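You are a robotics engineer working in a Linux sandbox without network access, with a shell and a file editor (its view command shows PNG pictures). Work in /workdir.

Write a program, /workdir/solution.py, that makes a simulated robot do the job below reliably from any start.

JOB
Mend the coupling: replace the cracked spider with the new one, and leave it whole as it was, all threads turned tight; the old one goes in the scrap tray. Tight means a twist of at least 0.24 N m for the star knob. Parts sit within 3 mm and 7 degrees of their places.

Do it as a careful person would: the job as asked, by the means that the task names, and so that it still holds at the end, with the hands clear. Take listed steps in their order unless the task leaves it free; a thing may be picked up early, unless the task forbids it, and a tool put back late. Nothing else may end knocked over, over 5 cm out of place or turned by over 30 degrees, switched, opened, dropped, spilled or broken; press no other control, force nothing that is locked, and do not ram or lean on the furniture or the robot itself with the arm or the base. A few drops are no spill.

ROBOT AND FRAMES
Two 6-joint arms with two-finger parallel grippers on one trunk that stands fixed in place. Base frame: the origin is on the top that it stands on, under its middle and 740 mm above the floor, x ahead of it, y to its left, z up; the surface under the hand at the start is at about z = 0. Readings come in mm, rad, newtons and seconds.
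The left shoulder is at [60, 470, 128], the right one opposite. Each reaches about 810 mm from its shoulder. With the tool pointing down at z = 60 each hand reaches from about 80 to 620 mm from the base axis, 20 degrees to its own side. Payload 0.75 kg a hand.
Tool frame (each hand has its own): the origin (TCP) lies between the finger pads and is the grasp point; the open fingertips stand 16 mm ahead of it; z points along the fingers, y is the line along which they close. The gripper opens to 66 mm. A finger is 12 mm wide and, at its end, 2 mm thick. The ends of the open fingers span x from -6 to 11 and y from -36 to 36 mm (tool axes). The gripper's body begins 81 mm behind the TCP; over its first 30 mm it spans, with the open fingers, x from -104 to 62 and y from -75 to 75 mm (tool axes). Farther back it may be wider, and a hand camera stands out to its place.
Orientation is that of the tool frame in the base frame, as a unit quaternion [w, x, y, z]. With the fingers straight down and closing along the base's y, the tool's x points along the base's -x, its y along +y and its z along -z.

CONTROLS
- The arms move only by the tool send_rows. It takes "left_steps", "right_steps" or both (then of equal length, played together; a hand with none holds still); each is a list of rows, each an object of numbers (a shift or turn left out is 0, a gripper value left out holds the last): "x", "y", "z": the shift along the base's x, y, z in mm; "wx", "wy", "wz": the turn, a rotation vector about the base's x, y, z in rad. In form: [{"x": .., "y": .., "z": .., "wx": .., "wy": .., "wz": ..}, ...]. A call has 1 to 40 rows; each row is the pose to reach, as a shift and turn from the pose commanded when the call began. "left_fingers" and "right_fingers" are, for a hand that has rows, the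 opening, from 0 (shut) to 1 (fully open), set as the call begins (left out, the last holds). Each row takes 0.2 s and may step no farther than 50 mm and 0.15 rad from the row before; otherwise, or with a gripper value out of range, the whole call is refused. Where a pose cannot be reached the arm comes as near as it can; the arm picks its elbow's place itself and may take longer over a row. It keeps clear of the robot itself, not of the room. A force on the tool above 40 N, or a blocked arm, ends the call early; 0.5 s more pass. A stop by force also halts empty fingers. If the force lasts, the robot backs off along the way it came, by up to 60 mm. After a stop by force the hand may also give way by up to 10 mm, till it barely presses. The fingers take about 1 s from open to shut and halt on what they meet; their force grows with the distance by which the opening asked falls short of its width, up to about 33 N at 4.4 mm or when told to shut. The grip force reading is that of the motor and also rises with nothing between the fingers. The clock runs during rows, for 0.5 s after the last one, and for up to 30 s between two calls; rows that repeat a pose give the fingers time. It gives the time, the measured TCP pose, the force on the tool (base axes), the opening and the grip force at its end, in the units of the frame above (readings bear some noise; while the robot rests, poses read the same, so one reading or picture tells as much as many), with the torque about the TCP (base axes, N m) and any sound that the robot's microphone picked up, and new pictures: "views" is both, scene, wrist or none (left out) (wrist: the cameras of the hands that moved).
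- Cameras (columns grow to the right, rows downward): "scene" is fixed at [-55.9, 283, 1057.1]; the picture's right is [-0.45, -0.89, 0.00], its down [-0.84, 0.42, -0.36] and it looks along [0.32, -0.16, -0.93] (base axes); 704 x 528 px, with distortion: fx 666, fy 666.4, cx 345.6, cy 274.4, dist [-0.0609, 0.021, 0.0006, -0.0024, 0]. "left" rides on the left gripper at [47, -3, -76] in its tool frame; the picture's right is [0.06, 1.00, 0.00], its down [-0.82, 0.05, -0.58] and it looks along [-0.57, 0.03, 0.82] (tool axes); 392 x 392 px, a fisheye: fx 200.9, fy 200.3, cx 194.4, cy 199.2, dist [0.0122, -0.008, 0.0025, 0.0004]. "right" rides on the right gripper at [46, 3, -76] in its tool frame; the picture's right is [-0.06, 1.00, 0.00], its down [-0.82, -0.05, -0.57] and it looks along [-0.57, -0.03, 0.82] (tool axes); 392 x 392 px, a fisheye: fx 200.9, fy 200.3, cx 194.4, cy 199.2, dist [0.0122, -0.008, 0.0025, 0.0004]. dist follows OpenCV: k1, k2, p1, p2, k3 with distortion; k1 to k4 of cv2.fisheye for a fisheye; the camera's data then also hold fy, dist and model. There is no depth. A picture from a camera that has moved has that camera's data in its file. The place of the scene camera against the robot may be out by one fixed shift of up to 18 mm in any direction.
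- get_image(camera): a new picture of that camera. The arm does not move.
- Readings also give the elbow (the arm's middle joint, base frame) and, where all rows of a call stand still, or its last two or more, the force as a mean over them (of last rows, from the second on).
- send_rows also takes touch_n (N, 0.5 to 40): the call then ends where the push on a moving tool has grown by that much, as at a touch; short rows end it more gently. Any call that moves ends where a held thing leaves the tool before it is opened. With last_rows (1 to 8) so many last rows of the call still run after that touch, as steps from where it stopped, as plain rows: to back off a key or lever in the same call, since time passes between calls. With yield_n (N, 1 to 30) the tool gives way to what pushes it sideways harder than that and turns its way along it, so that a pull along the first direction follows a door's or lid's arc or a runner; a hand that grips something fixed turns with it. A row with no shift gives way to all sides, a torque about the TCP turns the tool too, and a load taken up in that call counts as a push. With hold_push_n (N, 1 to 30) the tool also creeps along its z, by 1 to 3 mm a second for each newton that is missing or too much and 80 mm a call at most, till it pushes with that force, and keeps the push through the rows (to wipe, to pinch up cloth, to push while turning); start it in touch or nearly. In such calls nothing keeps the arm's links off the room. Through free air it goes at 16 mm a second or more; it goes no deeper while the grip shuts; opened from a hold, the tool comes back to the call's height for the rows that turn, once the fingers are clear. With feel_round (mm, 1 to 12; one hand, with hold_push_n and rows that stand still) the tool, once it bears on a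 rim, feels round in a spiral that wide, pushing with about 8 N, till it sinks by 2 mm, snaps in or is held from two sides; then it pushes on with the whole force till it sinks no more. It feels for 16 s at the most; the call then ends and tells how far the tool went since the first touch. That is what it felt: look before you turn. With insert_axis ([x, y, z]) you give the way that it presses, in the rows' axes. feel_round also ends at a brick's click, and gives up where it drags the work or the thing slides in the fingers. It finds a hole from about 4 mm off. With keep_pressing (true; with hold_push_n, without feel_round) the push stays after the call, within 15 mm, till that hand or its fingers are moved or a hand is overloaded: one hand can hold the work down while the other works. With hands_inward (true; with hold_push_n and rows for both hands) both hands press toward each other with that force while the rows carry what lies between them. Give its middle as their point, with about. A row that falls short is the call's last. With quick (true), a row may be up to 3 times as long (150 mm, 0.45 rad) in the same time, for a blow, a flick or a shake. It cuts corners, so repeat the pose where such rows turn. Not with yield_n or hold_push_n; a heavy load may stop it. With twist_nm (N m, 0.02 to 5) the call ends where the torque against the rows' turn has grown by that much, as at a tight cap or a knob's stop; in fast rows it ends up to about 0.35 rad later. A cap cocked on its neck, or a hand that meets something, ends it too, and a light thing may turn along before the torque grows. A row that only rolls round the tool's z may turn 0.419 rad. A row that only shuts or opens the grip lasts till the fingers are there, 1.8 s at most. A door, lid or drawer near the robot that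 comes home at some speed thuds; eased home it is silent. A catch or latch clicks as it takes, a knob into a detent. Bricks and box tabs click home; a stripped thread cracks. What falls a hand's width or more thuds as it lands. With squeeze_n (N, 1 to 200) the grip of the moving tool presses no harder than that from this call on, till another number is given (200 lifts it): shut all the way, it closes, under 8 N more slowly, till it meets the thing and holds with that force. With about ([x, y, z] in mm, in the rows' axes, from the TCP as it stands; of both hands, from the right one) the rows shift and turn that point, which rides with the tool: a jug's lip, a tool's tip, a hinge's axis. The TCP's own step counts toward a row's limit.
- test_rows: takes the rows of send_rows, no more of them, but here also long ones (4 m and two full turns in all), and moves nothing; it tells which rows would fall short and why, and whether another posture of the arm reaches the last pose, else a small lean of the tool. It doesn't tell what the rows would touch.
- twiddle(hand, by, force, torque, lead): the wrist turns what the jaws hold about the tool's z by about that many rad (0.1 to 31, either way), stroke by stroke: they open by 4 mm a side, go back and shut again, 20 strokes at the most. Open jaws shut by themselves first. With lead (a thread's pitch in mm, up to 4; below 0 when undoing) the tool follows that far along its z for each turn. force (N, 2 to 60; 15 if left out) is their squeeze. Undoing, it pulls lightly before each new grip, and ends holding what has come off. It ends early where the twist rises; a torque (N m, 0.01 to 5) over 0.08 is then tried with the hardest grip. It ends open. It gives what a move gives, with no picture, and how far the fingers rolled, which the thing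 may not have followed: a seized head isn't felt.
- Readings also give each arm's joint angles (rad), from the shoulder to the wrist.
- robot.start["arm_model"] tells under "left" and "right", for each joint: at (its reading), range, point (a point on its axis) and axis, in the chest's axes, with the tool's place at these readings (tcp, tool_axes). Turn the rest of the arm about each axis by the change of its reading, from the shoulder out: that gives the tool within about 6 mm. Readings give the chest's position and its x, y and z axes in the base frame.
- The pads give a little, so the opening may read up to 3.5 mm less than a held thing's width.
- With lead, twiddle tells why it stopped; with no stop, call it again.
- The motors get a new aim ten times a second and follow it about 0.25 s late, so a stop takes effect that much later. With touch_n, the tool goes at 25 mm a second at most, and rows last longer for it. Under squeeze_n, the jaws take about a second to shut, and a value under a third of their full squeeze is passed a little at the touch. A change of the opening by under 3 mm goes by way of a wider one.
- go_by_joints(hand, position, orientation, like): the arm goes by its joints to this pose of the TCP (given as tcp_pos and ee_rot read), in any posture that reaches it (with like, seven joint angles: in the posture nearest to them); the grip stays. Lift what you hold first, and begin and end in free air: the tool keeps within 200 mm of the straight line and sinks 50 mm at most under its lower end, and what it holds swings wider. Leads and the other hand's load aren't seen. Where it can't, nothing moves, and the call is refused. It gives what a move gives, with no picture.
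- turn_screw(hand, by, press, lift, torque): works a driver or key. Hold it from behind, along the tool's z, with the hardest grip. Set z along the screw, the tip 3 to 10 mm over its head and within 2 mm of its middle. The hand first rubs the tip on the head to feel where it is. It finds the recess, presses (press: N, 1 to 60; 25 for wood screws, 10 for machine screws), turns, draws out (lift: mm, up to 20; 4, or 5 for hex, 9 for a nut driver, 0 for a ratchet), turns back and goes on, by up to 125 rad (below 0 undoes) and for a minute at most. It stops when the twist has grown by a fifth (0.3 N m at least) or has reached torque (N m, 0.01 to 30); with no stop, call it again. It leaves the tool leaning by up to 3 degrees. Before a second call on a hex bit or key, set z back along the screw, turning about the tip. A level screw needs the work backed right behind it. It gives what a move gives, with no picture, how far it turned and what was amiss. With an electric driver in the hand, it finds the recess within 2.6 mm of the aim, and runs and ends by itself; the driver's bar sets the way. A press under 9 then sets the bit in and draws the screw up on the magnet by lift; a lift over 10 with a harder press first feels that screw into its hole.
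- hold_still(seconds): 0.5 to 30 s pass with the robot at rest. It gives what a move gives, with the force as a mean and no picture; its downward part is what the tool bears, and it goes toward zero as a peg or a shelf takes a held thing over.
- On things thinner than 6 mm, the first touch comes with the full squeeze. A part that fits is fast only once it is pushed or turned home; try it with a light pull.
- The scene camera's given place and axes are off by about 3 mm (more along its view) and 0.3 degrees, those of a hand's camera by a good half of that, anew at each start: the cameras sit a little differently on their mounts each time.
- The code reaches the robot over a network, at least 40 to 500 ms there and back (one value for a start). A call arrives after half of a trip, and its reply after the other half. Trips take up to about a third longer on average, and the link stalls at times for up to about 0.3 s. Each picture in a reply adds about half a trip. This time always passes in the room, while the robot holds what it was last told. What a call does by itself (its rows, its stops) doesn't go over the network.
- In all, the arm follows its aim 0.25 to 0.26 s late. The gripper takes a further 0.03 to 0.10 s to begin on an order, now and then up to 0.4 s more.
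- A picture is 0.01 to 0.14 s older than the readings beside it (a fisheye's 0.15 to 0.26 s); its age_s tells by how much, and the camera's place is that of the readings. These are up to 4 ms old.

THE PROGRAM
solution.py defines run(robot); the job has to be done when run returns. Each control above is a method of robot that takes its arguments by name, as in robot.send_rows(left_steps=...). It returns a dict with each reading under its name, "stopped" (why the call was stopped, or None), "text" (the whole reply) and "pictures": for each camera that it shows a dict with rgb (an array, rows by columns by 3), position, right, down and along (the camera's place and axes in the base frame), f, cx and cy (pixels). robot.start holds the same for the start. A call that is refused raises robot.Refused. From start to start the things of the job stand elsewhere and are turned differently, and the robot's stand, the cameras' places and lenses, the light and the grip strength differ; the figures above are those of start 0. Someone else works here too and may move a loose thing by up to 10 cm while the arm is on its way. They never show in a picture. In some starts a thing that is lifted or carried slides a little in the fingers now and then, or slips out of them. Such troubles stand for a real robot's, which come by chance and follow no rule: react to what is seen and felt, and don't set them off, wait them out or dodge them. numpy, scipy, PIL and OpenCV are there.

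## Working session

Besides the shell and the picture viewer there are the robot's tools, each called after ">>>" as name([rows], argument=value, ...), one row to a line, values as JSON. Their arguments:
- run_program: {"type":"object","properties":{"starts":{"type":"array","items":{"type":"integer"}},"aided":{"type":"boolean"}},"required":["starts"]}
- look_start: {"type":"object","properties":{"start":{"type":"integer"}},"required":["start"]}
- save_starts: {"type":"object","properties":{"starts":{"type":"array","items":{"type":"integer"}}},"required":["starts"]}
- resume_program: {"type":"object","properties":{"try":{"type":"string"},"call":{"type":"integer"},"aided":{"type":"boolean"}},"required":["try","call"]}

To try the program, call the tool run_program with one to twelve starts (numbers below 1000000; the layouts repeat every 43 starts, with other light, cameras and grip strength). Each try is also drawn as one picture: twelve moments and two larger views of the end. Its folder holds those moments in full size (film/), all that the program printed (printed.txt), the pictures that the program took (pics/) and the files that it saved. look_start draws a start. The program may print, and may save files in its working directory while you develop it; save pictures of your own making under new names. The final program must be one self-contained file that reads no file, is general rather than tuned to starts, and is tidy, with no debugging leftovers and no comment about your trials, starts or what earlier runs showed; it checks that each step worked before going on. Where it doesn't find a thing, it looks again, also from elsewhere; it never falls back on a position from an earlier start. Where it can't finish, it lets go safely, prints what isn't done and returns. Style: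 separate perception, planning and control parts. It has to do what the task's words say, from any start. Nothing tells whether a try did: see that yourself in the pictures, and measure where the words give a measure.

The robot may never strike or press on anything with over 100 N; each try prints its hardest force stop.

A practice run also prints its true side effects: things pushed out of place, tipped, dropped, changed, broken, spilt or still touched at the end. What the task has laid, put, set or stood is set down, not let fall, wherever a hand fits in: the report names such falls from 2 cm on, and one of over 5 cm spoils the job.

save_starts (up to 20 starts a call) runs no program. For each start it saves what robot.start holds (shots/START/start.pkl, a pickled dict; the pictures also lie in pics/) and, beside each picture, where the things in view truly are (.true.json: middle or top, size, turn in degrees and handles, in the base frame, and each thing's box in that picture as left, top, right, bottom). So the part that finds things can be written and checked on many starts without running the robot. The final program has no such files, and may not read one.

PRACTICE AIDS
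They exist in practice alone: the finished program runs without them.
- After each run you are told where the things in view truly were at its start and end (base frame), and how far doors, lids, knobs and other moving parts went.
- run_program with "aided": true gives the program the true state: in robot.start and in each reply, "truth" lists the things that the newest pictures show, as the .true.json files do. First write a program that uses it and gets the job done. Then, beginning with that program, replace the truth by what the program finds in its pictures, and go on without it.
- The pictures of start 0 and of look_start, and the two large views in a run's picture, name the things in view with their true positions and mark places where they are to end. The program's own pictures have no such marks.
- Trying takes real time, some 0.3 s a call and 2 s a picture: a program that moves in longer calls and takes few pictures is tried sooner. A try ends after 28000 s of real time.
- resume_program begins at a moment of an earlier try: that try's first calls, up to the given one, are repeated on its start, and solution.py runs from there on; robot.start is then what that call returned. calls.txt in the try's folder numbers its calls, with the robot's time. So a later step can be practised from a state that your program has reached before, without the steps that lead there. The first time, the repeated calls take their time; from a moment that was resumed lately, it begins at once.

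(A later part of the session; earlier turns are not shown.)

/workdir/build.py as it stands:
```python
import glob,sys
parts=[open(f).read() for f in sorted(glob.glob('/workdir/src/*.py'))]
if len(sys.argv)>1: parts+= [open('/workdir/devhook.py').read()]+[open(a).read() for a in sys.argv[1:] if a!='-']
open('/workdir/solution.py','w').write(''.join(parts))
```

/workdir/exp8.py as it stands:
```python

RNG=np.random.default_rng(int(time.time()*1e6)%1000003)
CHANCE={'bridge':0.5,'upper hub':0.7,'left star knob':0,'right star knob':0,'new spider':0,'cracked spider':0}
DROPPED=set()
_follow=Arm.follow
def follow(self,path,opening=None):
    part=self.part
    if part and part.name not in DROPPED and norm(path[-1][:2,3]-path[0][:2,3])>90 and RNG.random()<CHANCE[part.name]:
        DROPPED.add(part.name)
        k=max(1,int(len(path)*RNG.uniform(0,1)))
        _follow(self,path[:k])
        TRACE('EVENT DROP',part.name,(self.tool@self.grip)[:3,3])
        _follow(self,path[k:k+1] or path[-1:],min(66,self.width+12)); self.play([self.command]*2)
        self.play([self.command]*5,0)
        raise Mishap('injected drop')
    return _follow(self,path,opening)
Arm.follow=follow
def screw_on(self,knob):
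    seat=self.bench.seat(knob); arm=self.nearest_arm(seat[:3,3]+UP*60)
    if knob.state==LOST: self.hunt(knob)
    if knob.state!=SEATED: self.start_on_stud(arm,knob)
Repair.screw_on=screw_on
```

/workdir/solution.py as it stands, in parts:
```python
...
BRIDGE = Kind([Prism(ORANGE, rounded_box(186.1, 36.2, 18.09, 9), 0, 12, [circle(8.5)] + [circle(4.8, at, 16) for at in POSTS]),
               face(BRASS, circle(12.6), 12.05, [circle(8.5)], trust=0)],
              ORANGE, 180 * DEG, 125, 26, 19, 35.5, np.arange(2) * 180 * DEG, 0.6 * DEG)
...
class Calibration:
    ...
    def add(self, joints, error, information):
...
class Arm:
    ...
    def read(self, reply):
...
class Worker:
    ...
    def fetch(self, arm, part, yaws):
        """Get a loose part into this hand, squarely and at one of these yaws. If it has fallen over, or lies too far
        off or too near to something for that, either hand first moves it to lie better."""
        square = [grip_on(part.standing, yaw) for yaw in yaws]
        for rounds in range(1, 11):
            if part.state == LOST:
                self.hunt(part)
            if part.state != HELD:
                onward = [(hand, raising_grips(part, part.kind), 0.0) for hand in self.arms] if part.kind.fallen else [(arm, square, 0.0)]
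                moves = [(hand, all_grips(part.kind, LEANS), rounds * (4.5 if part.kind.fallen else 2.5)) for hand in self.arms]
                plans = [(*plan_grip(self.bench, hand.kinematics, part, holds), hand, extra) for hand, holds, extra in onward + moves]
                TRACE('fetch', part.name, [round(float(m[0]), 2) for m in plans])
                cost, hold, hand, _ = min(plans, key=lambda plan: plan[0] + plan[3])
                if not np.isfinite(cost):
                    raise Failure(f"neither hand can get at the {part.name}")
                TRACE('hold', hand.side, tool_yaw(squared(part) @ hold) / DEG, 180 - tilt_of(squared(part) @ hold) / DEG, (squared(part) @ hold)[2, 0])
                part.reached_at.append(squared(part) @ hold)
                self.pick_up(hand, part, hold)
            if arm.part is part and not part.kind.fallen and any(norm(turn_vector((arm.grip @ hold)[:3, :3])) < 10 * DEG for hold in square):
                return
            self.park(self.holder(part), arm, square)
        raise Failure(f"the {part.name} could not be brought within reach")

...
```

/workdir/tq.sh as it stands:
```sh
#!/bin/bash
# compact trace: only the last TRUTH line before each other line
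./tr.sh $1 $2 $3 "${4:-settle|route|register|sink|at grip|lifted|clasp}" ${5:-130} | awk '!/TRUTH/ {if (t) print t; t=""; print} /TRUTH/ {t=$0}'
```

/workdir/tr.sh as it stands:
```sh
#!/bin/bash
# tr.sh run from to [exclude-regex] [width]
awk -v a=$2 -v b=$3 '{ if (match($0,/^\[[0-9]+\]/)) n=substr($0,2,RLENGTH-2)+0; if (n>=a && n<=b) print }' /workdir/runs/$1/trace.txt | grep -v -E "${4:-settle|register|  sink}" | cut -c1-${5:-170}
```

```bash
cd /workdir; cat >> exp8.py <<'E'
_plan_grip=plan_grip
OFF=RNG.random()<0.6
def plan_grip(bench,kin,part,holds):
    if OFF and part.kind is BRIDGE and not part.reached_at:
        far=[h for h in holds if abs(h[0,3])>45]
        return _plan_grip(bench,kin,part,far) if far else (np.inf,holds[0])
    return _plan_grip(bench,kin,part,holds)
E
sed -i 's/all_grips(part.kind, LEANS)/all_grips(part.kind)/; s/all_grips(part.kind,LEANS)/all_grips(part.kind)/' t28.py; time python3 t28.py 0 | grep -c FAIL; python3 build.py exp8.py; python3 -c "import solution"; python3 - <<'E'
# undefined-name check
import ast,builtins,importlib.util,sys
src=open('/workdir/solution.py').read(); t=ast.parse(src)
defined=set(dir(builtins))
for n in ast.walk(t):
    if isinstance(n,(ast.FunctionDef,ast.ClassDef)): defined.add(n.name)
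    elif isinstance(n,ast.Name) and isinstance(n.ctx,ast.Store): defined.add(n.id)
    elif isinstance(n,ast.arg): defined.add(n.arg)
    elif isinstance(n,ast.alias): defined.add((n.asname or n.name).split('.')[0])
    elif isinstance(n,ast.ExceptHandler) and n.name: defined.add(n.name)
print({n.id for n in ast.walk(t) if isinstance(n,ast.Name) and n.id not in defined})
E
rm -rf bak/src_ctx8c; cp -r src bak/src_ctx8c
```

```text
3
set()
real	1m9.441s
user	2m5.103s
sys	0m2.617s
```

>>> run_program(starts=[3,10,15,16,21,24,25,26,27,28,29,30], aided=true)

```text
start 3: the program ran to its end; ended at 802 s after 334 calls; force stops 0; side effects: none; picture: runs/022_start3/film.png
truly, at the start (base frame, mm): new spider middle [359.0, 31.0, 8.0], turned 112.0 degrees; upper hub middle [245.0, -50.0, 114.0], turned -90.0 degrees; bearing bridge middle [245.0, -50.0, 131.0], turned -90.0 degrees; star knob middle [245.0, 25.0, 148.0], turned -90.0 degrees; star knob middle [245.0, -125.0, 148.0], turned -90.0 degrees; cracked spider middle [245.0, -50.0, 83.0], turned -90.0 degrees; scrap tray top [345.0, -300.0, 4.0], turned -94.0 degrees; scrap tray middle [345.0, -300.0, 15.0], turned -94.0 degrees; leaflet middle [554.0, 199.0, 133.0], turned -88.0 degrees; inner plate middle [305.0, -500.0, 16.0], turned -89.0 degrees; inner plate middle [365.0, -500.0, 16.0], turned -92.0 degrees; plate rest middle [365.0, -500.0, 7.0], turned -90.0 degrees; inner plate middle [425.0, -500.0, 16.0], turned -89.0 degrees
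truly, at the end (base frame, mm): new spider middle [245.0, -49.0, 83.0], turned 150.0 degrees; upper hub middle [164.0, -148.0, 26.0], turned 178.0 degrees; bearing bridge middle [57.0, -195.0, 6.0], turned -91.0 degrees; star knob middle [273.0, 165.0, 11.0], turned 30.0 degrees; star knob middle [392.0, -117.0, 11.0], turned -61.0 degrees; cracked spider middle [345.0, -300.0, 12.0], turned -164.0 degrees; scrap tray top [347.0, -299.0, 4.0], turned -94.0 degrees; inner plate middle [305.0, -500.0, 16.0], turned -89.0 degrees; inner plate middle [365.0, -500.0, 16.0], turned -92.0 degrees; plate rest middle [365.0, -500.0, 7.0], turned -90.0 degrees; pin link middle [210.0, -605.0, 23.0], turned -93.0 degrees; scrap tray middle [347.0, -299.0, 15.0], turned -94.0 degrees; inner plate middle [425.0, -500.0, 16.0], turned -89.0 degrees; bush link middle [415.0, -620.0, 14.0], turned -88.0 degrees; pin link middle [210.0, -735.0, 23.0], turned -86.0 degrees; leaflet middle [554.0, 199.0, 133.0], turned -88.0 degrees
Stopped, as neither hand can get at the upper hub. Not done: fit the upper hub; fit the bridge; screw the left star knob tight; screw the right star knob tight; move the hands clear.

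start 10: the program ran to its end; ended at 1557 s after 664 calls; force stops 0; side effects: none; picture: runs/022_start10/film.png
truly, at the start (base frame, mm): new spider middle [337.0, 252.0, 8.0], turned -142.0 degrees; upper hub middle [245.0, -50.0, 114.0], turned -90.0 degrees; bearing bridge middle [245.0, -50.0, 131.0], turned -90.0 degrees; star knob middle [245.0, 25.0, 148.0], turned -90.0 degrees; star knob middle [245.0, -125.0, 148.0], turned -90.0 degrees; cracked spider middle [245.0, -50.0, 83.0], turned -90.0 degrees; scrap tray top [345.0, -300.0, 4.0], turned -94.0 degrees; scrap tray middle [345.0, -300.0, 15.0], turned -94.0 degrees; leaflet middle [525.0, 181.0, 133.0], turned -91.0 degrees; inner plate middle [305.0, -500.0, 16.0], turned -89.0 degrees; inner plate middle [365.0, -500.0, 16.0], turned -92.0 degrees; plate rest middle [365.0, -500.0, 7.0], turned -90.0 degrees; inner plate middle [425.0, -500.0, 16.0], turned -89.0 degrees
truly, at the end (base frame, mm): new spider middle [245.0, -50.0, 83.0], turned -150.0 degrees; upper hub middle [245.0, -50.0, 114.0], turned -89.0 degrees; bearing bridge middle [245.0, -49.0, 131.0], turned -90.0 degrees; star knob middle [245.0, 25.0, 155.0], turned 72.0 degrees; star knob middle [245.0, -125.0, 154.0], turned 82.0 degrees; cracked spider middle [343.0, -301.0, 12.0], turned 176.0 degrees; scrap tray top [345.0, -300.0, 4.0], turned -94.0 degrees; inner plate middle [305.0, -500.0, 16.0], turned -89.0 degrees; inner plate middle [365.0, -500.0, 16.0], turned -92.0 degrees; plate rest middle [365.0, -500.0, 7.0], turned -90.0 degrees; pin link middle [210.0, -605.0, 23.0], turned -93.0 degrees; scrap tray middle [345.0, -300.0, 15.0], turned -94.0 degrees; inner plate middle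 [425.0, -500.0, 16.0], turned -89.0 degrees; bush link middle [415.0, -620.0, 14.0], turned -88.0 degrees; pin link middle [210.0, -735.0, 23.0], turned -86.0 degrees; leaflet middle [525.0, 181.0, 133.0], turned -91.0 degrees
The coupling is mended.

start 15: the program ran to its end; ended at 926 s after 487 calls; force stops 0; side effects: none; picture: runs/022_start15/film.png
truly, at the start (base frame, mm): new spider middle [378.0, 249.0, 8.0], turned -169.0 degrees; upper hub middle [295.0, 50.0, 114.0], turned -90.0 degrees; bearing bridge middle [295.0, 50.0, 131.0], turned -90.0 degrees; star knob middle [295.0, 125.0, 148.0], turned -90.0 degrees; star knob middle [295.0, -25.0, 148.0], turned -90.0 degrees; cracked spider middle [295.0, 50.0, 83.0], turned -90.0 degrees; scrap tray top [395.0, -200.0, 4.0], turned -94.0 degrees; scrap tray middle [395.0, -200.0, 15.0], turned -94.0 degrees; leaflet middle [559.0, 253.0, 133.0], turned -100.0 degrees; inner plate middle [355.0, -400.0, 16.0], turned -89.0 degrees
truly, at the end (base frame, mm): new spider middle [295.0, 50.0, 83.0], turned 149.0 degrees; upper hub middle [295.0, 50.0, 114.0], turned -91.0 degrees; bearing bridge middle [295.0, 49.0, 131.0], turned -90.0 degrees; star knob middle [295.0, 125.0, 154.0], turned -154.0 degrees; star knob middle [295.0, -25.0, 154.0], turned -155.0 degrees; cracked spider middle [396.0, -200.0, 12.0], turned -164.0 degrees; scrap tray top [396.0, -199.0, 4.0], turned -94.0 degrees; pin link middle [260.0, -505.0, 23.0], turned -93.0 degrees; inner plate middle [355.0, -400.0, 16.0], turned -89.0 degrees; inner plate middle [415.0, -400.0, 16.0], turned -92.0 degrees; plate rest middle [415.0, -400.0, 7.0], turned -90.0 degrees; pin link middle [260.0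, -635.0, 23.0], turned -86.0 degrees; inner plate middle [475.0, -400.0, 16.0], turned -89.0 degrees; bush link middle [465.0, -520.0, 14.0], turned -88.0 degrees; scrap tray middle [396.0, -199.0, 15.0], turned -94.0 degrees; bush link middle [469.0, -650.0, 14.0], turned -94.0 degrees
The coupling is mended.

start 16: the program ran to its end; ended at 924 s after 454 calls; force stops 0; side effects: none; picture: runs/022_start16/film.png
truly, at the start (base frame, mm): new spider middle [250.0, 261.0, 8.0], turned 180.0 degrees; upper hub middle [245.0, 50.0, 114.0], turned -90.0 degrees; bearing bridge middle [245.0, 50.0, 131.0], turned -90.0 degrees; star knob middle [245.0, 125.0, 148.0], turned -90.0 degrees; star knob middle [245.0, -25.0, 148.0], turned -90.0 degrees; cracked spider middle [245.0, 50.0, 83.0], turned -90.0 degrees; scrap tray top [345.0, -200.0, 4.0], turned -94.0 degrees; leaflet middle [499.0, 282.0, 133.0], turned -69.0 degrees; scrap tray middle [345.0, -200.0, 15.0], turned -94.0 degrees; inner plate middle [305.0, -400.0, 16.0], turned -89.0 degrees
truly, at the end (base frame, mm): new spider middle [245.0, 50.0, 83.0], turned 90.0 degrees; upper hub middle [244.0, 50.0, 114.0], turned -90.0 degrees; bearing bridge middle [245.0, 49.0, 131.0], turned -90.0 degrees; star knob middle [245.0, 125.0, 154.0], turned 139.0 degrees; star knob middle [245.0, -25.0, 154.0], turned 147.0 degrees; cracked spider middle [345.0, -201.0, 12.0], turned -164.0 degrees; scrap tray top [345.0, -200.0, 4.0], turned -94.0 degrees; inner plate middle [305.0, -400.0, 16.0], turned -89.0 degrees; pin link middle [210.0, -505.0, 23.0], turned -93.0 degrees; inner plate middle [365.0, -400.0, 16.0], turned -92.0 degrees; plate rest middle [365.0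, -400.0, 7.0], turned -90.0 degrees; inner plate middle [425.0, -400.0, 16.0], turned -89.0 degrees; pin link middle [210.0, -635.0, 23.0], turned -86.0 degrees; bush link middle [415.0, -520.0, 14.0], turned -88.0 degrees; leaflet middle [499.0, 282.0, 133.0], turned -69.0 degrees; scrap tray middle [345.0, -200.0, 15.0], turned -94.0 degrees
The coupling is mended.

start 21: the program ran to its end; ended at 1052 s after 511 calls; force stops 0; side effects: none; picture: runs/022_start21/film.png
truly, at the start (base frame, mm): new spider middle [275.0, 211.0, 8.0], turned -63.0 degrees; upper hub middle [245.0, -50.0, 114.0], turned -90.0 degrees; bearing bridge middle [245.0, -50.0, 131.0], turned -90.0 degrees; star knob middle [245.0, 25.0, 148.0], turned -90.0 degrees; star knob middle [245.0, -125.0, 148.0], turned -90.0 degrees; cracked spider middle [245.0, -50.0, 83.0], turned -90.0 degrees; scrap tray top [345.0, -300.0, 4.0], turned -94.0 degrees; scrap tray middle [345.0, -300.0, 15.0], turned -94.0 degrees; leaflet middle [518.0, 121.0, 133.0], turned -82.0 degrees; inner plate middle [305.0, -500.0, 16.0], turned -89.0 degrees; inner plate middle [365.0, -500.0, 16.0], turned -92.0 degrees; plate rest middle [365.0, -500.0, 7.0], turned -90.0 degrees; inner plate middle [425.0, -500.0, 16.0], turned -89.0 degrees
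truly, at the end (base frame, mm): new spider middle [245.0, -50.0, 83.0], turned -89.0 degrees; upper hub middle [245.0, -50.0, 114.0], turned 31.0 degrees; bearing bridge middle [244.0, -50.0, 131.0], turned -90.0 degrees; star knob middle [245.0, 25.0, 154.0], turned 132.0 degrees; star knob middle [245.0, -125.0, 154.0], turned -158.0 degrees; cracked spider middle [344.0, -300.0, 12.0], turned 176.0 degrees; inner plate middle [305.0, -500.0, 16.0], turned -89.0 degrees; inner plate middle [365.0, -500.0, 16.0], turned -92.0 degrees; plate rest middle [365.0, -500.0, 7.0], turned -90.0 degrees; pin link middle [210.0, -605.0, 23.0], turned -93.0 degrees; scrap tray middle [345.0, -300.0, 15.0], turned -94.0 degrees; inner plate middle [425.0, -500.0, 16.0], turned -89.0 degrees; bush link middle [415.0, -620.0, 14.0], turned -88.0 degrees; pin link middle [210.0, -735.0, 23.0], turned -86.0 degrees
The coupling is mended.

start 24: the program ran to its end; ended at 809 s after 304 calls; force stops 0; side effects: upper hub on the floor; picture: runs/022_start24/film.png
truly, at the start (base frame, mm): new spider middle [72.0, 181.0, 8.0], turned -50.0 degrees; upper hub middle [245.0, 50.0, 114.0], turned -90.0 degrees; bearing bridge middle [245.0, 50.0, 131.0], turned -90.0 degrees; star knob middle [245.0, 125.0, 148.0], turned -90.0 degrees; star knob middle [245.0, -25.0, 148.0], turned -90.0 degrees; cracked spider middle [245.0, 50.0, 83.0], turned -90.0 degrees; scrap tray top [345.0, -200.0, 4.0], turned -94.0 degrees; scrap tray middle [345.0, -200.0, 15.0], turned -94.0 degrees; leaflet middle [434.0, 378.0, 133.0], turned -81.0 degrees; inner plate middle [305.0, -400.0, 16.0], turned -89.0 degrees; inner plate middle [365.0, -400.0, 16.0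], turned -92.0 degrees; plate rest middle [365.0, -400.0, 7.0], turned -90.0 degrees
truly, at the end (base frame, mm): new spider middle [68.0, 183.0, 8.0], turned -58.0 degrees; upper hub middle [-318.0, 307.0, -718.0], turned 150.0 degrees; bearing bridge middle [422.0, 56.0, 6.0], turned -10.0 degrees; star knob middle [210.0, 250.0, 11.0], turned 3.0 degrees; star knob middle [158.0, -166.0, 11.0], turned -59.0 degrees; cracked spider middle [245.0, 50.0, 83.0], turned -90.0 degrees; scrap tray top [345.0, -200.0, 4.0], turned -94.0 degrees; inner plate middle [305.0, -400.0, 16.0], turned -89.0 degrees; pin link middle [210.0, -505.0, 23.0], turned -93.0 degrees; leaflet middle [434.0, 378.0, 133.0], turned -81.0 degrees; inner plate middle [365.0, -400.0, 16.0], turned -92.0 degrees; plate rest middle [365.0, -400.0, 7.0], turned -90.0 degrees; inner plate middle [425.0, -400.0, 16.0], turned -89.0 degrees; pin link middle [210.0, -635.0, 23.0], turned -86.0 degrees; bush link middle [415.0, -520.0, 14.0], turned -88.0 degrees; scrap tray middle [345.0, -200.0, 15.0], turned -94.0 degrees
Stopped, as the upper hub was not found. Not done: take off the upper hub; put the cracked spider in the scrap tray; fit the new spider; fit the upper hub; fit the bridge; screw the left star knob tight; screw the right star knob tight; move the hands clear.

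start 25: the program ran to its end; ended at 1471 s after 758 calls; force stops 0; side effects: none; picture: runs/022_start25/film.png
truly, at the start (base frame, mm): new spider middle [282.0, -33.0, 8.0], turned 75.0 degrees; upper hub middle [295.0, 100.0, 114.0], turned -90.0 degrees; bearing bridge middle [295.0, 100.0, 131.0], turned -90.0 degrees; star knob middle [295.0, 175.0, 148.0], turned -90.0 degrees; star knob middle [295.0, 25.0, 148.0], turned -90.0 degrees; cracked spider middle [295.0, 100.0, 83.0], turned -90.0 degrees; scrap tray top [395.0, -150.0, 4.0], turned -94.0 degrees; scrap tray middle [395.0, -150.0, 15.0], turned -94.0 degrees; leaflet middle [572.0, 345.0, 133.0], turned -96.0 degrees; inner plate middle [355.0, -350.0, 16.0], turned -89.0 degrees; inner plate middle [415.0, -350.0, 16.0], turned -92.0 degrees; plate rest middle [415.0, -350.0, 7.0], turned -90.0 degrees; inner plate middle [475.0, -350.0, 16.0], turned -89.0 degrees
truly, at the end (base frame, mm): new spider middle [295.0, 100.0, 83.0], turned 89.0 degrees; upper hub middle [295.0, 100.0, 114.0], turned 29.0 degrees; bearing bridge middle [295.0, 101.0, 131.0], turned -90.0 degrees; star knob middle [295.0, 175.0, 154.0], turned -150.0 degrees; star knob middle [295.0, 25.0, 154.0], turned 80.0 degrees; cracked spider middle [394.0, -150.0, 12.0], turned -165.0 degrees; scrap tray top [395.0, -150.0, 4.0], turned -94.0 degrees; pin link middle [260.0, -455.0, 23.0], turned -93.0 degrees; inner plate middle [355.0, -350.0, 16.0], turned -89.0 degrees; pin link middle [260.0, -585.0, 23.0], turned -86.0 degrees; inner plate middle [415.0, -350.0, 16.0], turned -92.0 degrees; plate rest middle [415.0, -350.0, 7.0], turned -90.0 degrees; bush link middle [465.0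, -470.0, 14.0], turned -88.0 degrees; inner plate middle [475.0, -350.0, 16.0], turned -89.0 degrees; pin cap middle [260.0, -705.0, 8.0], turned 90.0 degrees; leaflet middle [572.0, 345.0, 133.0], turned -96.0 degrees
The coupling is mended.

start 26: the program ran to its end; ended at 1813 s after 813 calls; force stops 0; side effects: none; picture: runs/022_start26/film.png
truly, at the start (base frame, mm): new spider middle [186.0, 249.0, 8.0], turned 173.0 degrees; upper hub middle [245.0, 50.0, 114.0], turned -90.0 degrees; bearing bridge middle [245.0, 50.0, 131.0], turned -90.0 degrees; star knob middle [245.0, 125.0, 148.0], turned -90.0 degrees; star knob middle [245.0, -25.0, 148.0], turned -90.0 degrees; cracked spider middle [245.0, 50.0, 83.0], turned -90.0 degrees; scrap tray top [345.0, -200.0, 4.0], turned -94.0 degrees; leaflet middle [472.0, 227.0, 133.0], turned -104.0 degrees; scrap tray middle [345.0, -200.0, 15.0], turned -94.0 degrees; inner plate middle [305.0, -400.0, 16.0], turned -89.0 degrees; inner plate middle [365.0, -400.0, 16.0], turned -92.0 degrees
truly, at the end (base frame, mm): new spider middle [245.0, 50.0, 83.0], turned 150.0 degrees; upper hub middle [245.0, 50.0, 114.0], turned 149.0 degrees; bearing bridge middle [245.0, 49.0, 131.0], turned -90.0 degrees; star knob middle [245.0, 125.0, 154.0], turned -161.0 degrees; star knob middle [245.0, -25.0, 154.0], turned 148.0 degrees; cracked spider middle [344.0, -202.0, 12.0], turned -4.0 degrees; scrap tray top [345.0, -200.0, 4.0], turned -94.0 degrees; inner plate middle [305.0, -400.0, 16.0], turned -89.0 degrees; pin link middle [210.0, -505.0, 23.0], turned -93.0 degrees; inner plate middle [365.0, -400.0, 16.0], turned -92.0 degrees; plate rest middle [365.0, -400.0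, 7.0], turned -90.0 degrees; inner plate middle [425.0, -400.0, 16.0], turned -89.0 degrees; pin link middle [210.0, -635.0, 23.0], turned -86.0 degrees; bush link middle [415.0, -520.0, 14.0], turned -88.0 degrees; leaflet middle [472.0, 227.0, 133.0], turned -104.0 degrees; scrap tray middle [345.0, -200.0, 15.0], turned -94.0 degrees
The coupling is mended.

start 27: the program ran to its end; ended at 969 s after 439 calls; force stops 0; side effects: none; picture: runs/022_start27/film.png
truly, at the start (base frame, mm): new spider middle [116.0, -64.0, 8.0], turned -159.0 degrees; upper hub middle [245.0, -50.0, 114.0], turned -90.0 degrees; bearing bridge middle [245.0, -50.0, 131.0], turned -90.0 degrees; star knob middle [245.0, 25.0, 148.0], turned -90.0 degrees; star knob middle [245.0, -125.0, 148.0], turned -90.0 degrees; cracked spider middle [245.0, -50.0, 83.0], turned -90.0 degrees; scrap tray top [345.0, -300.0, 4.0], turned -94.0 degrees; scrap tray middle [345.0, -300.0, 15.0], turned -94.0 degrees; inner plate middle [305.0, -500.0, 16.0], turned -89.0 degrees; inner plate middle [365.0, -500.0, 16.0], turned -92.0 degrees; plate rest middle [365.0, -500.0, 7.0], turned -90.0 degrees; inner plate middle [425.0, -500.0, 16.0], turned -89.0 degrees; pin link middle [210.0, -605.0, 23.0], turned -93.0 degrees
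truly, at the end (base frame, mm): new spider middle [245.0, -50.0, 83.0], turned -29.0 degrees; upper hub middle [244.0, -50.0, 114.0], turned -89.0 degrees; bearing bridge middle [244.0, -50.0, 131.0], turned -90.0 degrees; star knob middle [245.0, 25.0, 154.0], turned 134.0 degrees; star knob middle [245.0, -125.0, 154.0], turned 81.0 degrees; cracked spider middle [344.0, -300.0, 12.0], turned 176.0 degrees; scrap tray top [345.0, -300.0, 4.0], turned -94.0 degrees; inner plate middle [305.0, -500.0, 16.0], turned -89.0 degrees; inner plate middle [365.0, -500.0, 16.0], turned -92.0 degrees; plate rest middle [365.0, -500.0, 7.0], turned -90.0 degrees; pin link middle [210.0, -605.0, 23.0], turned -93.0 degrees; scrap tray middle [345.0, -300.0, 15.0], turned -94.0 degrees; inner plate middle [425.0, -500.0, 16.0], turned -89.0 degrees; pin link middle [210.0, -735.0, 23.0], turned -86.0 degrees
The coupling is mended.

start 28: the program ran to its end; ended at 1328 s after 672 calls; force stops 0; side effects: none; picture: runs/022_start28/film.png
truly, at the start (base frame, mm): new spider middle [403.0, 74.0, 8.0], turned 3.0 degrees; upper hub middle [245.0, 50.0, 114.0], turned -90.0 degrees; bearing bridge middle [245.0, 50.0, 131.0], turned -90.0 degrees; star knob middle [245.0, 125.0, 148.0], turned -90.0 degrees; star knob middle [245.0, -25.0, 148.0], turned -90.0 degrees; cracked spider middle [245.0, 50.0, 83.0], turned -90.0 degrees; scrap tray top [345.0, -200.0, 4.0], turned -94.0 degrees; scrap tray middle [345.0, -200.0, 15.0], turned -94.0 degrees; leaflet middle [502.0, 357.0, 133.0], turned -86.0 degrees; inner plate middle [305.0, -400.0, 16.0], turned -89.0 degrees; inner plate middle [365.0, -400.0, 16.0], turned -92.0 degrees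; plate rest middle [365.0, -400.0, 7.0], turned -90.0 degrees
truly, at the end (base frame, mm): new spider middle [245.0, 50.0, 83.0], turned 30.0 degrees; upper hub middle [245.0, 50.0, 114.0], turned -90.0 degrees; bearing bridge middle [245.0, 50.0, 131.0], turned -90.0 degrees; star knob middle [245.0, 125.0, 154.0], turned -159.0 degrees; star knob middle [245.0, -25.0, 154.0], turned 148.0 degrees; cracked spider middle [346.0, -198.0, 12.0], turned -64.0 degrees; scrap tray top [345.0, -200.0, 4.0], turned -94.0 degrees; inner plate middle [305.0, -400.0, 16.0], turned -89.0 degrees; pin link middle [210.0, -505.0, 23.0], turned -93.0 degrees; inner plate middle [365.0, -400.0, 16.0], turned -92.0 degrees; plate rest middle [365.0, -400.0, 7.0], turned -90.0 degrees; inner plate middle [425.0, -400.0, 16.0], turned -89.0 degrees; pin link middle [210.0, -635.0, 23.0], turned -86.0 degrees; bush link middle [415.0, -520.0, 14.0], turned -88.0 degrees; leaflet middle [502.0, 357.0, 133.0], turned -86.0 degrees; scrap tray middle [345.0, -200.0, 15.0], turned -94.0 degrees
The coupling is mended.

start 29: the program ran to its end; ended at 1437 s after 667 calls; force stops 0; side effects: none; picture: runs/022_start29/film.png
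truly, at the start (base frame, mm): new spider middle [320.0, 161.0, 8.0], turned 65.0 degrees; upper hub middle [295.0, 0.0, 114.0], turned -90.0 degrees; bearing bridge middle [295.0, 0.0, 131.0], turned -90.0 degrees; star knob middle [295.0, 75.0, 148.0], turned -90.0 degrees; star knob middle [295.0, -75.0, 148.0], turned -90.0 degrees; cracked spider middle [295.0, 0.0, 83.0], turned -90.0 degrees; scrap tray top [395.0, -250.0, 4.0], turned -94.0 degrees; scrap tray middle [395.0, -250.0, 15.0], turned -94.0 degrees; leaflet middle [586.0, 83.0, 133.0], turned -93.0 degrees; inner plate middle [355.0, -450.0, 16.0], turned -89.0 degrees; inner plate middle [415.0, -450.0, 16.0], turned -92.0 degrees; plate rest middle [415.0, -450.0, 7.0], turned -90.0 degrees
truly, at the end (base frame, mm): new spider middle [295.0, 0.0, 83.0], turned -90.0 degrees; upper hub middle [284.0, 214.0, 26.0], turned -121.0 degrees; bearing bridge middle [102.0, 2.0, 6.0], turned -100.0 degrees; star knob middle [132.0, 203.0, 11.0], turned -121.0 degrees; star knob middle [159.0, -169.0, 11.0], turned -31.0 degrees; cracked spider middle [394.0, -250.0, 12.0], turned 175.0 degrees; scrap tray top [395.0, -250.0, 4.0], turned -94.0 degrees; inner plate middle [355.0, -450.0, 16.0], turned -89.0 degrees; pin link middle [260.0, -555.0, 23.0], turned -93.0 degrees; inner plate middle [415.0, -450.0, 16.0], turned -92.0 degrees; plate rest middle [415.0, -450.0, 7.0], turned -90.0 degrees; inner plate middle [475.0, -450.0, 16.0], turned -89.0 degrees; pin link middle [260.0, -685.0, 23.0], turned -86.0 degrees; scrap tray middle [395.0, -250.0, 15.0], turned -94.0 degrees; bush link middle [465.0, -570.0, 14.0], turned -88.0 degrees; bush link middle [469.0, -700.0, 14.0], turned -94.0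 degrees
Stopped, as the upper hub is not where it was. Not done: fit the upper hub; fit the bridge; screw the left star knob tight; screw the right star knob tight; move the hands clear.

start 30: the program ran to its end; ended at 1099 s after 536 calls; force stops 0; side effects: none; picture: runs/022_start30/film.png
truly, at the start (base frame, mm): new spider middle [115.0, 218.0, 8.0], turned -43.0 degrees; upper hub middle [245.0, 50.0, 114.0], turned -90.0 degrees; bearing bridge middle [245.0, 50.0, 131.0], turned -90.0 degrees; star knob middle [245.0, 125.0, 148.0], turned -90.0 degrees; star knob middle [245.0, -25.0, 148.0], turned -90.0 degrees; cracked spider middle [245.0, 50.0, 83.0], turned -90.0 degrees; scrap tray top [345.0, -200.0, 4.0], turned -94.0 degrees; leaflet middle [419.0, 196.0, 133.0], turned -90.0 degrees; scrap tray middle [345.0, -200.0, 15.0], turned -94.0 degrees; inner plate middle [305.0, -400.0, 16.0], turned -89.0 degrees; inner plate middle [365.0, -400.0, 16.0], turned -92.0 degrees; plate rest middle [365.0, -400.0, 7.0], turned -90.0 degrees
truly, at the end (base frame, mm): new spider middle [245.0, 50.0, 83.0], turned -91.0 degrees; upper hub middle [245.0, 50.0, 114.0], turned 149.0 degrees; bearing bridge middle [244.0, 49.0, 131.0], turned -90.0 degrees; star knob middle [245.0, 125.0, 155.0], turned 138.0 degrees; star knob middle [245.0, -25.0, 154.0], turned 147.0 degrees; cracked spider middle [344.0, -200.0, 12.0], turned 176.0 degrees; scrap tray top [345.0, -200.0, 4.0], turned -94.0 degrees; inner plate middle [305.0, -400.0, 16.0], turned -89.0 degrees; pin link middle [210.0, -505.0, 23.0], turned -93.0 degrees; inner plate middle [365.0, -400.0, 16.0], turned -92.0 degrees; plate rest middle [365.0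, -400.0, 7.0], turned -90.0 degrees; inner plate middle [425.0, -400.0, 16.0], turned -89.0 degrees; pin link middle [210.0, -635.0, 23.0], turned -86.0 degrees; bush link middle [415.0, -520.0, 14.0], turned -88.0 degrees; leaflet middle [419.0, 196.0, 133.0], turned -90.0 degrees; scrap tray middle [345.0, -200.0, 15.0], turned -94.0 degrees
The coupling is mended.
```

```bash
cd /workdir; cat > ev.sh <<'E'
#!/bin/bash
# ev.sh run start... : one line of events per start
r=$1; shift
for s in "$@"; do echo "== $s: $(grep -E "EVENT DROP|MISHAP|lies|FAILED|CPU|thud" runs/${r}_start$s/trace.txt | sed -E 's/EVENT DROP/DROP/; /injected/d; s/upper //; s/star //; s/MISHAP the/!/; s/\.[0-9]+//g; s/lies ([a-z ]+) \[.*rest/\1@/; s/EVENT send_rows.*thud.*/thud/; s/ +/ /g; s/\[([0-9]+)\] /\1:/' | tr '\n' ';' | cut -c1-${W:-700})"; done
E
chmod +x ev.sh; ./ev.sh 022 3 10 15 16 21 24 25 26 27 28 29 30
```

```text
== 3: 155:DROP bridge [248 -47 164];198:DROP hub [214 -81 110];211:hub@ 90;215:bridge@ 0;330:FAILED neither hand can get at the hub ;334:CPU 24;
== 10: 164:DROP bridge [ 451 -159. 84];180:bridge@ 0;325:DROP hub [217 -68 109];330:thud;354:hub@ 0;365:right knob@ 180;417:! place for the bridge is not free;549:right knob@ 90;585:right knob@ 50;626:right knob@ 0;628:! right knob is not where it was;664:CPU 55;
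== 15: 156:DROP bridge [191 15 89];170:bridge@ 0;183:DROP hub [290 47 101 ];487:CPU 27;
== 16: 454:CPU 21;
== 21: 166:DROP bridge [258 -64 158];179:bridge@ 0;200:DROP hub [ 183 -219 54 ];215:hub@ 0;511:CPU 28;
== 24: 167:DROP bridge [426 58 60];181:bridge@ 0;205:DROP hub [201 91 94 ];207:thud;300:FAILED the hub was not found ;304:CPU 71;
== 25: 169:DROP bridge [268 109 161];182:bridge@ 0;196:left knob@ 180;203:new spider@ 0;219:DROP hub [242 162 96 ];220:thud;236:hub@ 90;241:bridge@ 0;245:left knob@ 180;382:hub@ 90;416:hub@ 0;554:left knob@ 90;590:left knob@ 50;627:left knob@ 50;663:left knob@ 50;699:left knob@ 0;758:CPU 68;
== 26: 178:! hub is no longer in the fingers;301:DROP hub [230 61 100];374:! hub did not go home;385:hub@ 0;399:! left arm was stopped: stopped in row 22 (left hand): the held thing left the tool; the commanded pose is now the measured one;419:hub@ 114;425:left knob@ 0;458:hub@ 114;471:! hub is not where it was;480:hub@ 114;495:! hub is not where it was;504:hub@ 114;543:hub@ 90;558:! hub is not where it was;570:hub@ 90;588:! left arm was stopped: stopped in row 1 (left hand): the held thing left the tool; the commanded pose is now the measured one;600:hub@ 90;607:left knob@ 0;644:hub@ 90;682:hub@ 0;813:CPU 66;
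== 27: 187:DROP hub [250 -51 101 ];439:CPU 20;
== 28: 166:DROP bridge [264 162 156];167:thud;179:bridge@ 0;185:left knob@ 0;189:new spider@ 0;202:DROP hub [294 88 106];215:hub@ 114;219:bridge@ 0;355:! hub is not where it was;367:hub@ 114;382:! hub is not where it was;394:hub@ 114;432:hub@ 90;444:! hub is not where it was;456:hub@ 90;492:hub@ 0;672:CPU 52;
== 29: 152:DROP bridge [281 1 157];153:thud;165:bridge@ 0;178:DROP hub [212 92 66];192:hub@ 114;198:left knob@ 0;203:bridge@ 0;322:hub@ 90;334:! hub is not where it was;347:hub@ 90;360:! hub is not where it was;373:hub@ 90;411:hub@ 90;423:! hub is not where it was;436:hub@ 90;448:! hub is not where it was;461:hub@ 90;500:hub@ 90;512:! hub is not where it was;525:hub@ 90;563:hub@ 90;575:! hub is not where it was;588:hub@ 90;624:hub@ 90;636:! hub is not where it was;650:hub@ 90;662:! hub is not where it was;662:FAILED the hub is not where it was ;667:CPU 80;
== 30: 170:DROP bridge [232 57 207];183:bridge@ 0;196:DROP hub [207 194 57];210:hub@ 0;214:left knob@ 0;220:new spider@ 0;389:! right arm was stopped: right hand out of reach, approached as far as the arm can;536:CPU 31;
```

```bash
cd /workdir; ./tq.sh 022_start29 322 412 "route|settle|sink|lifted|clasp|register" 140 | head -60
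```

```text
[322] identify upper hub 3 33 [13, 32, 43]
[322] lies upper hub [263.82 217.28  26.16] 90.63 -30.13 rest 90.0
[322] fetch upper hub [1.87, inf, 0.37, inf]
[322] hold left -30.13 42.0 [-7.1   0.   30.07]
[324] match upper hub 59 0.54 [242.23 232.24  26.65] -32.19 90.65
[327] match upper hub 54 0.49 [242.52 232.23  27.02] -32.49 90.58
[334] match upper hub 52 0.32 [242.13 233.17  27.77] -32.6 90.55
[334] MISHAP the upper hub is not where it was
[336] HUNT upper hub
[347] identify upper hub 3 32 [14, 30, 48]
[347] lies upper hub [263.38 217.4   26.54] 90.95 -30.37 rest 90.0
[347] fetch upper hub [4.01, inf, 0.37, inf]
[347] hold left -30.37 42.0 [-7.1   0.   30.07]
[349] match upper hub 53 0.48 [242.06 232.38  26.96] -32.34 91.09
[353] match upper hub 57 0.51 [242.21 232.41  27.11] -32.54 91.08
[360] match upper hub 52 0.33 [242.19 233.2   28.14] -32.64 91.05
[360] MISHAP the upper hub is not where it was
[362] HUNT upper hub
[373] identify upper hub 3 33 [13, 31, 49]
[373] lies upper hub [263.18 217.48  26.75] 90.94 -30.1 rest 90.0
[373] fetch upper hub [6.01, inf, 0.37, inf]
[373] hold left -30.1 0.0 [-6.    0.   23.38]
[375] match upper hub 69 0.77 [243.14 230.93  27.19] -32.03 91.61
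[378] match upper hub 65 0.7 [243.05 231.14  27.39] -32.29 92.02
[385] match upper hub 67 0.67 [243.17 231.14  26.6 ] -33.25 91.66
[385] at grip [ 0.42 -0.95 -1.1 ] [-0.02 -0.09 -1.11]
[388] match upper hub 64 0.7 [243.77 230.72  25.98] -33.35 91.56
[388] at grip [ 0.78 -0.51 -0.75] [ 0.12  0.06 -0.22]
[390]    TRUTH upper hub (275.0, 208.0, 47.0) -122.0 90 [13.0, 80.0]
[391] grip upper hub 19 50 0.74 [21.39  0.55  5.8 ] [-57.28  -0.56] -0.23 51.1
[391] spot upper hub 90 1.54 [237.76 263.69] 82.3 18.49
[392]    TRUTH upper hub (270.0, 240.0, 71.0) -118.0 89 [37.0, 106.0]
[393] grip upper hub 53 54 0.78 [21.39  0.58  5.79] [-57.28  -0.6 ] -0.23 51.1
[398]    TRUTH upper hub (270.0, 242.0, 26.0) -119.0 90 [-8.0, 60.0]
[401] HUNT upper hub
[411] identify upper hub 3 28 [10, 30, 48]
[411] lies upper hub [258.04 250.69  26.29] 90.72 -27.26 rest 90.0
[411] fetch upper hub [1.56, inf, 0.02, inf]
[411] hold left -27.26 42.0 [-7.1   0.   30.07]
```

```bash
cd /workdir && ls && wc -l src/*.py
```

```text
__pycache__
ba.py
bak
build.py
crop.py
dev.py
dev0.py
devhook.py
e1.py
e2.py
e3.py
e4.py
e5.py
e6.py
e7.py
e8.py
ed.py
ev.sh
exp1.py
exp2.py
exp3.py
exp4.py
exp5.py
exp6.py
exp7.py
exp8.py
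exp_common.py
fallen.pkl
ident.pkl
jaws.pkl
kin0.py
looks.pkl
mont.py
old_f_arm.py
pics
poses009.pkl
poses009b.pkl
replay.py
runs
shots
slides.py
solution.py
src
start0
summ.py
t1.py
t10.py
t11.py
t12.py
t13.py
t14.py
t15.py
t16.py
t17.py
t18.py
t19.py
t2.py
t20.py
t21.py
t22.py
t23.py
t24.py
t25.py
t26.py
t27.py
t28.py
t29.py
t3.py
t30.py
t31.py
t32.py
t33.py
t34.py
t35.py
t36.py
t37.py
t38.py
t39.py
t4.py
t40.py
t41.py
t42.py
t43.py
t44.py
t45.py
t46.py
t47.py
t5.py
t6.py
t7.py
t8.py
t9.py
tq.sh
tr.sh
trace.txt
v
   196 src/a_geometry.py
   105 src/b_parts.py
   226 src/c_edges.py
    62 src/d_hand.py
    91 src/e_find.py
   327 src/f_bench.py
   285 src/g_plan.py
   188 src/h_arm.py
   402 src/i_job.py
   235 src/j_steps.py
  2117 total
```

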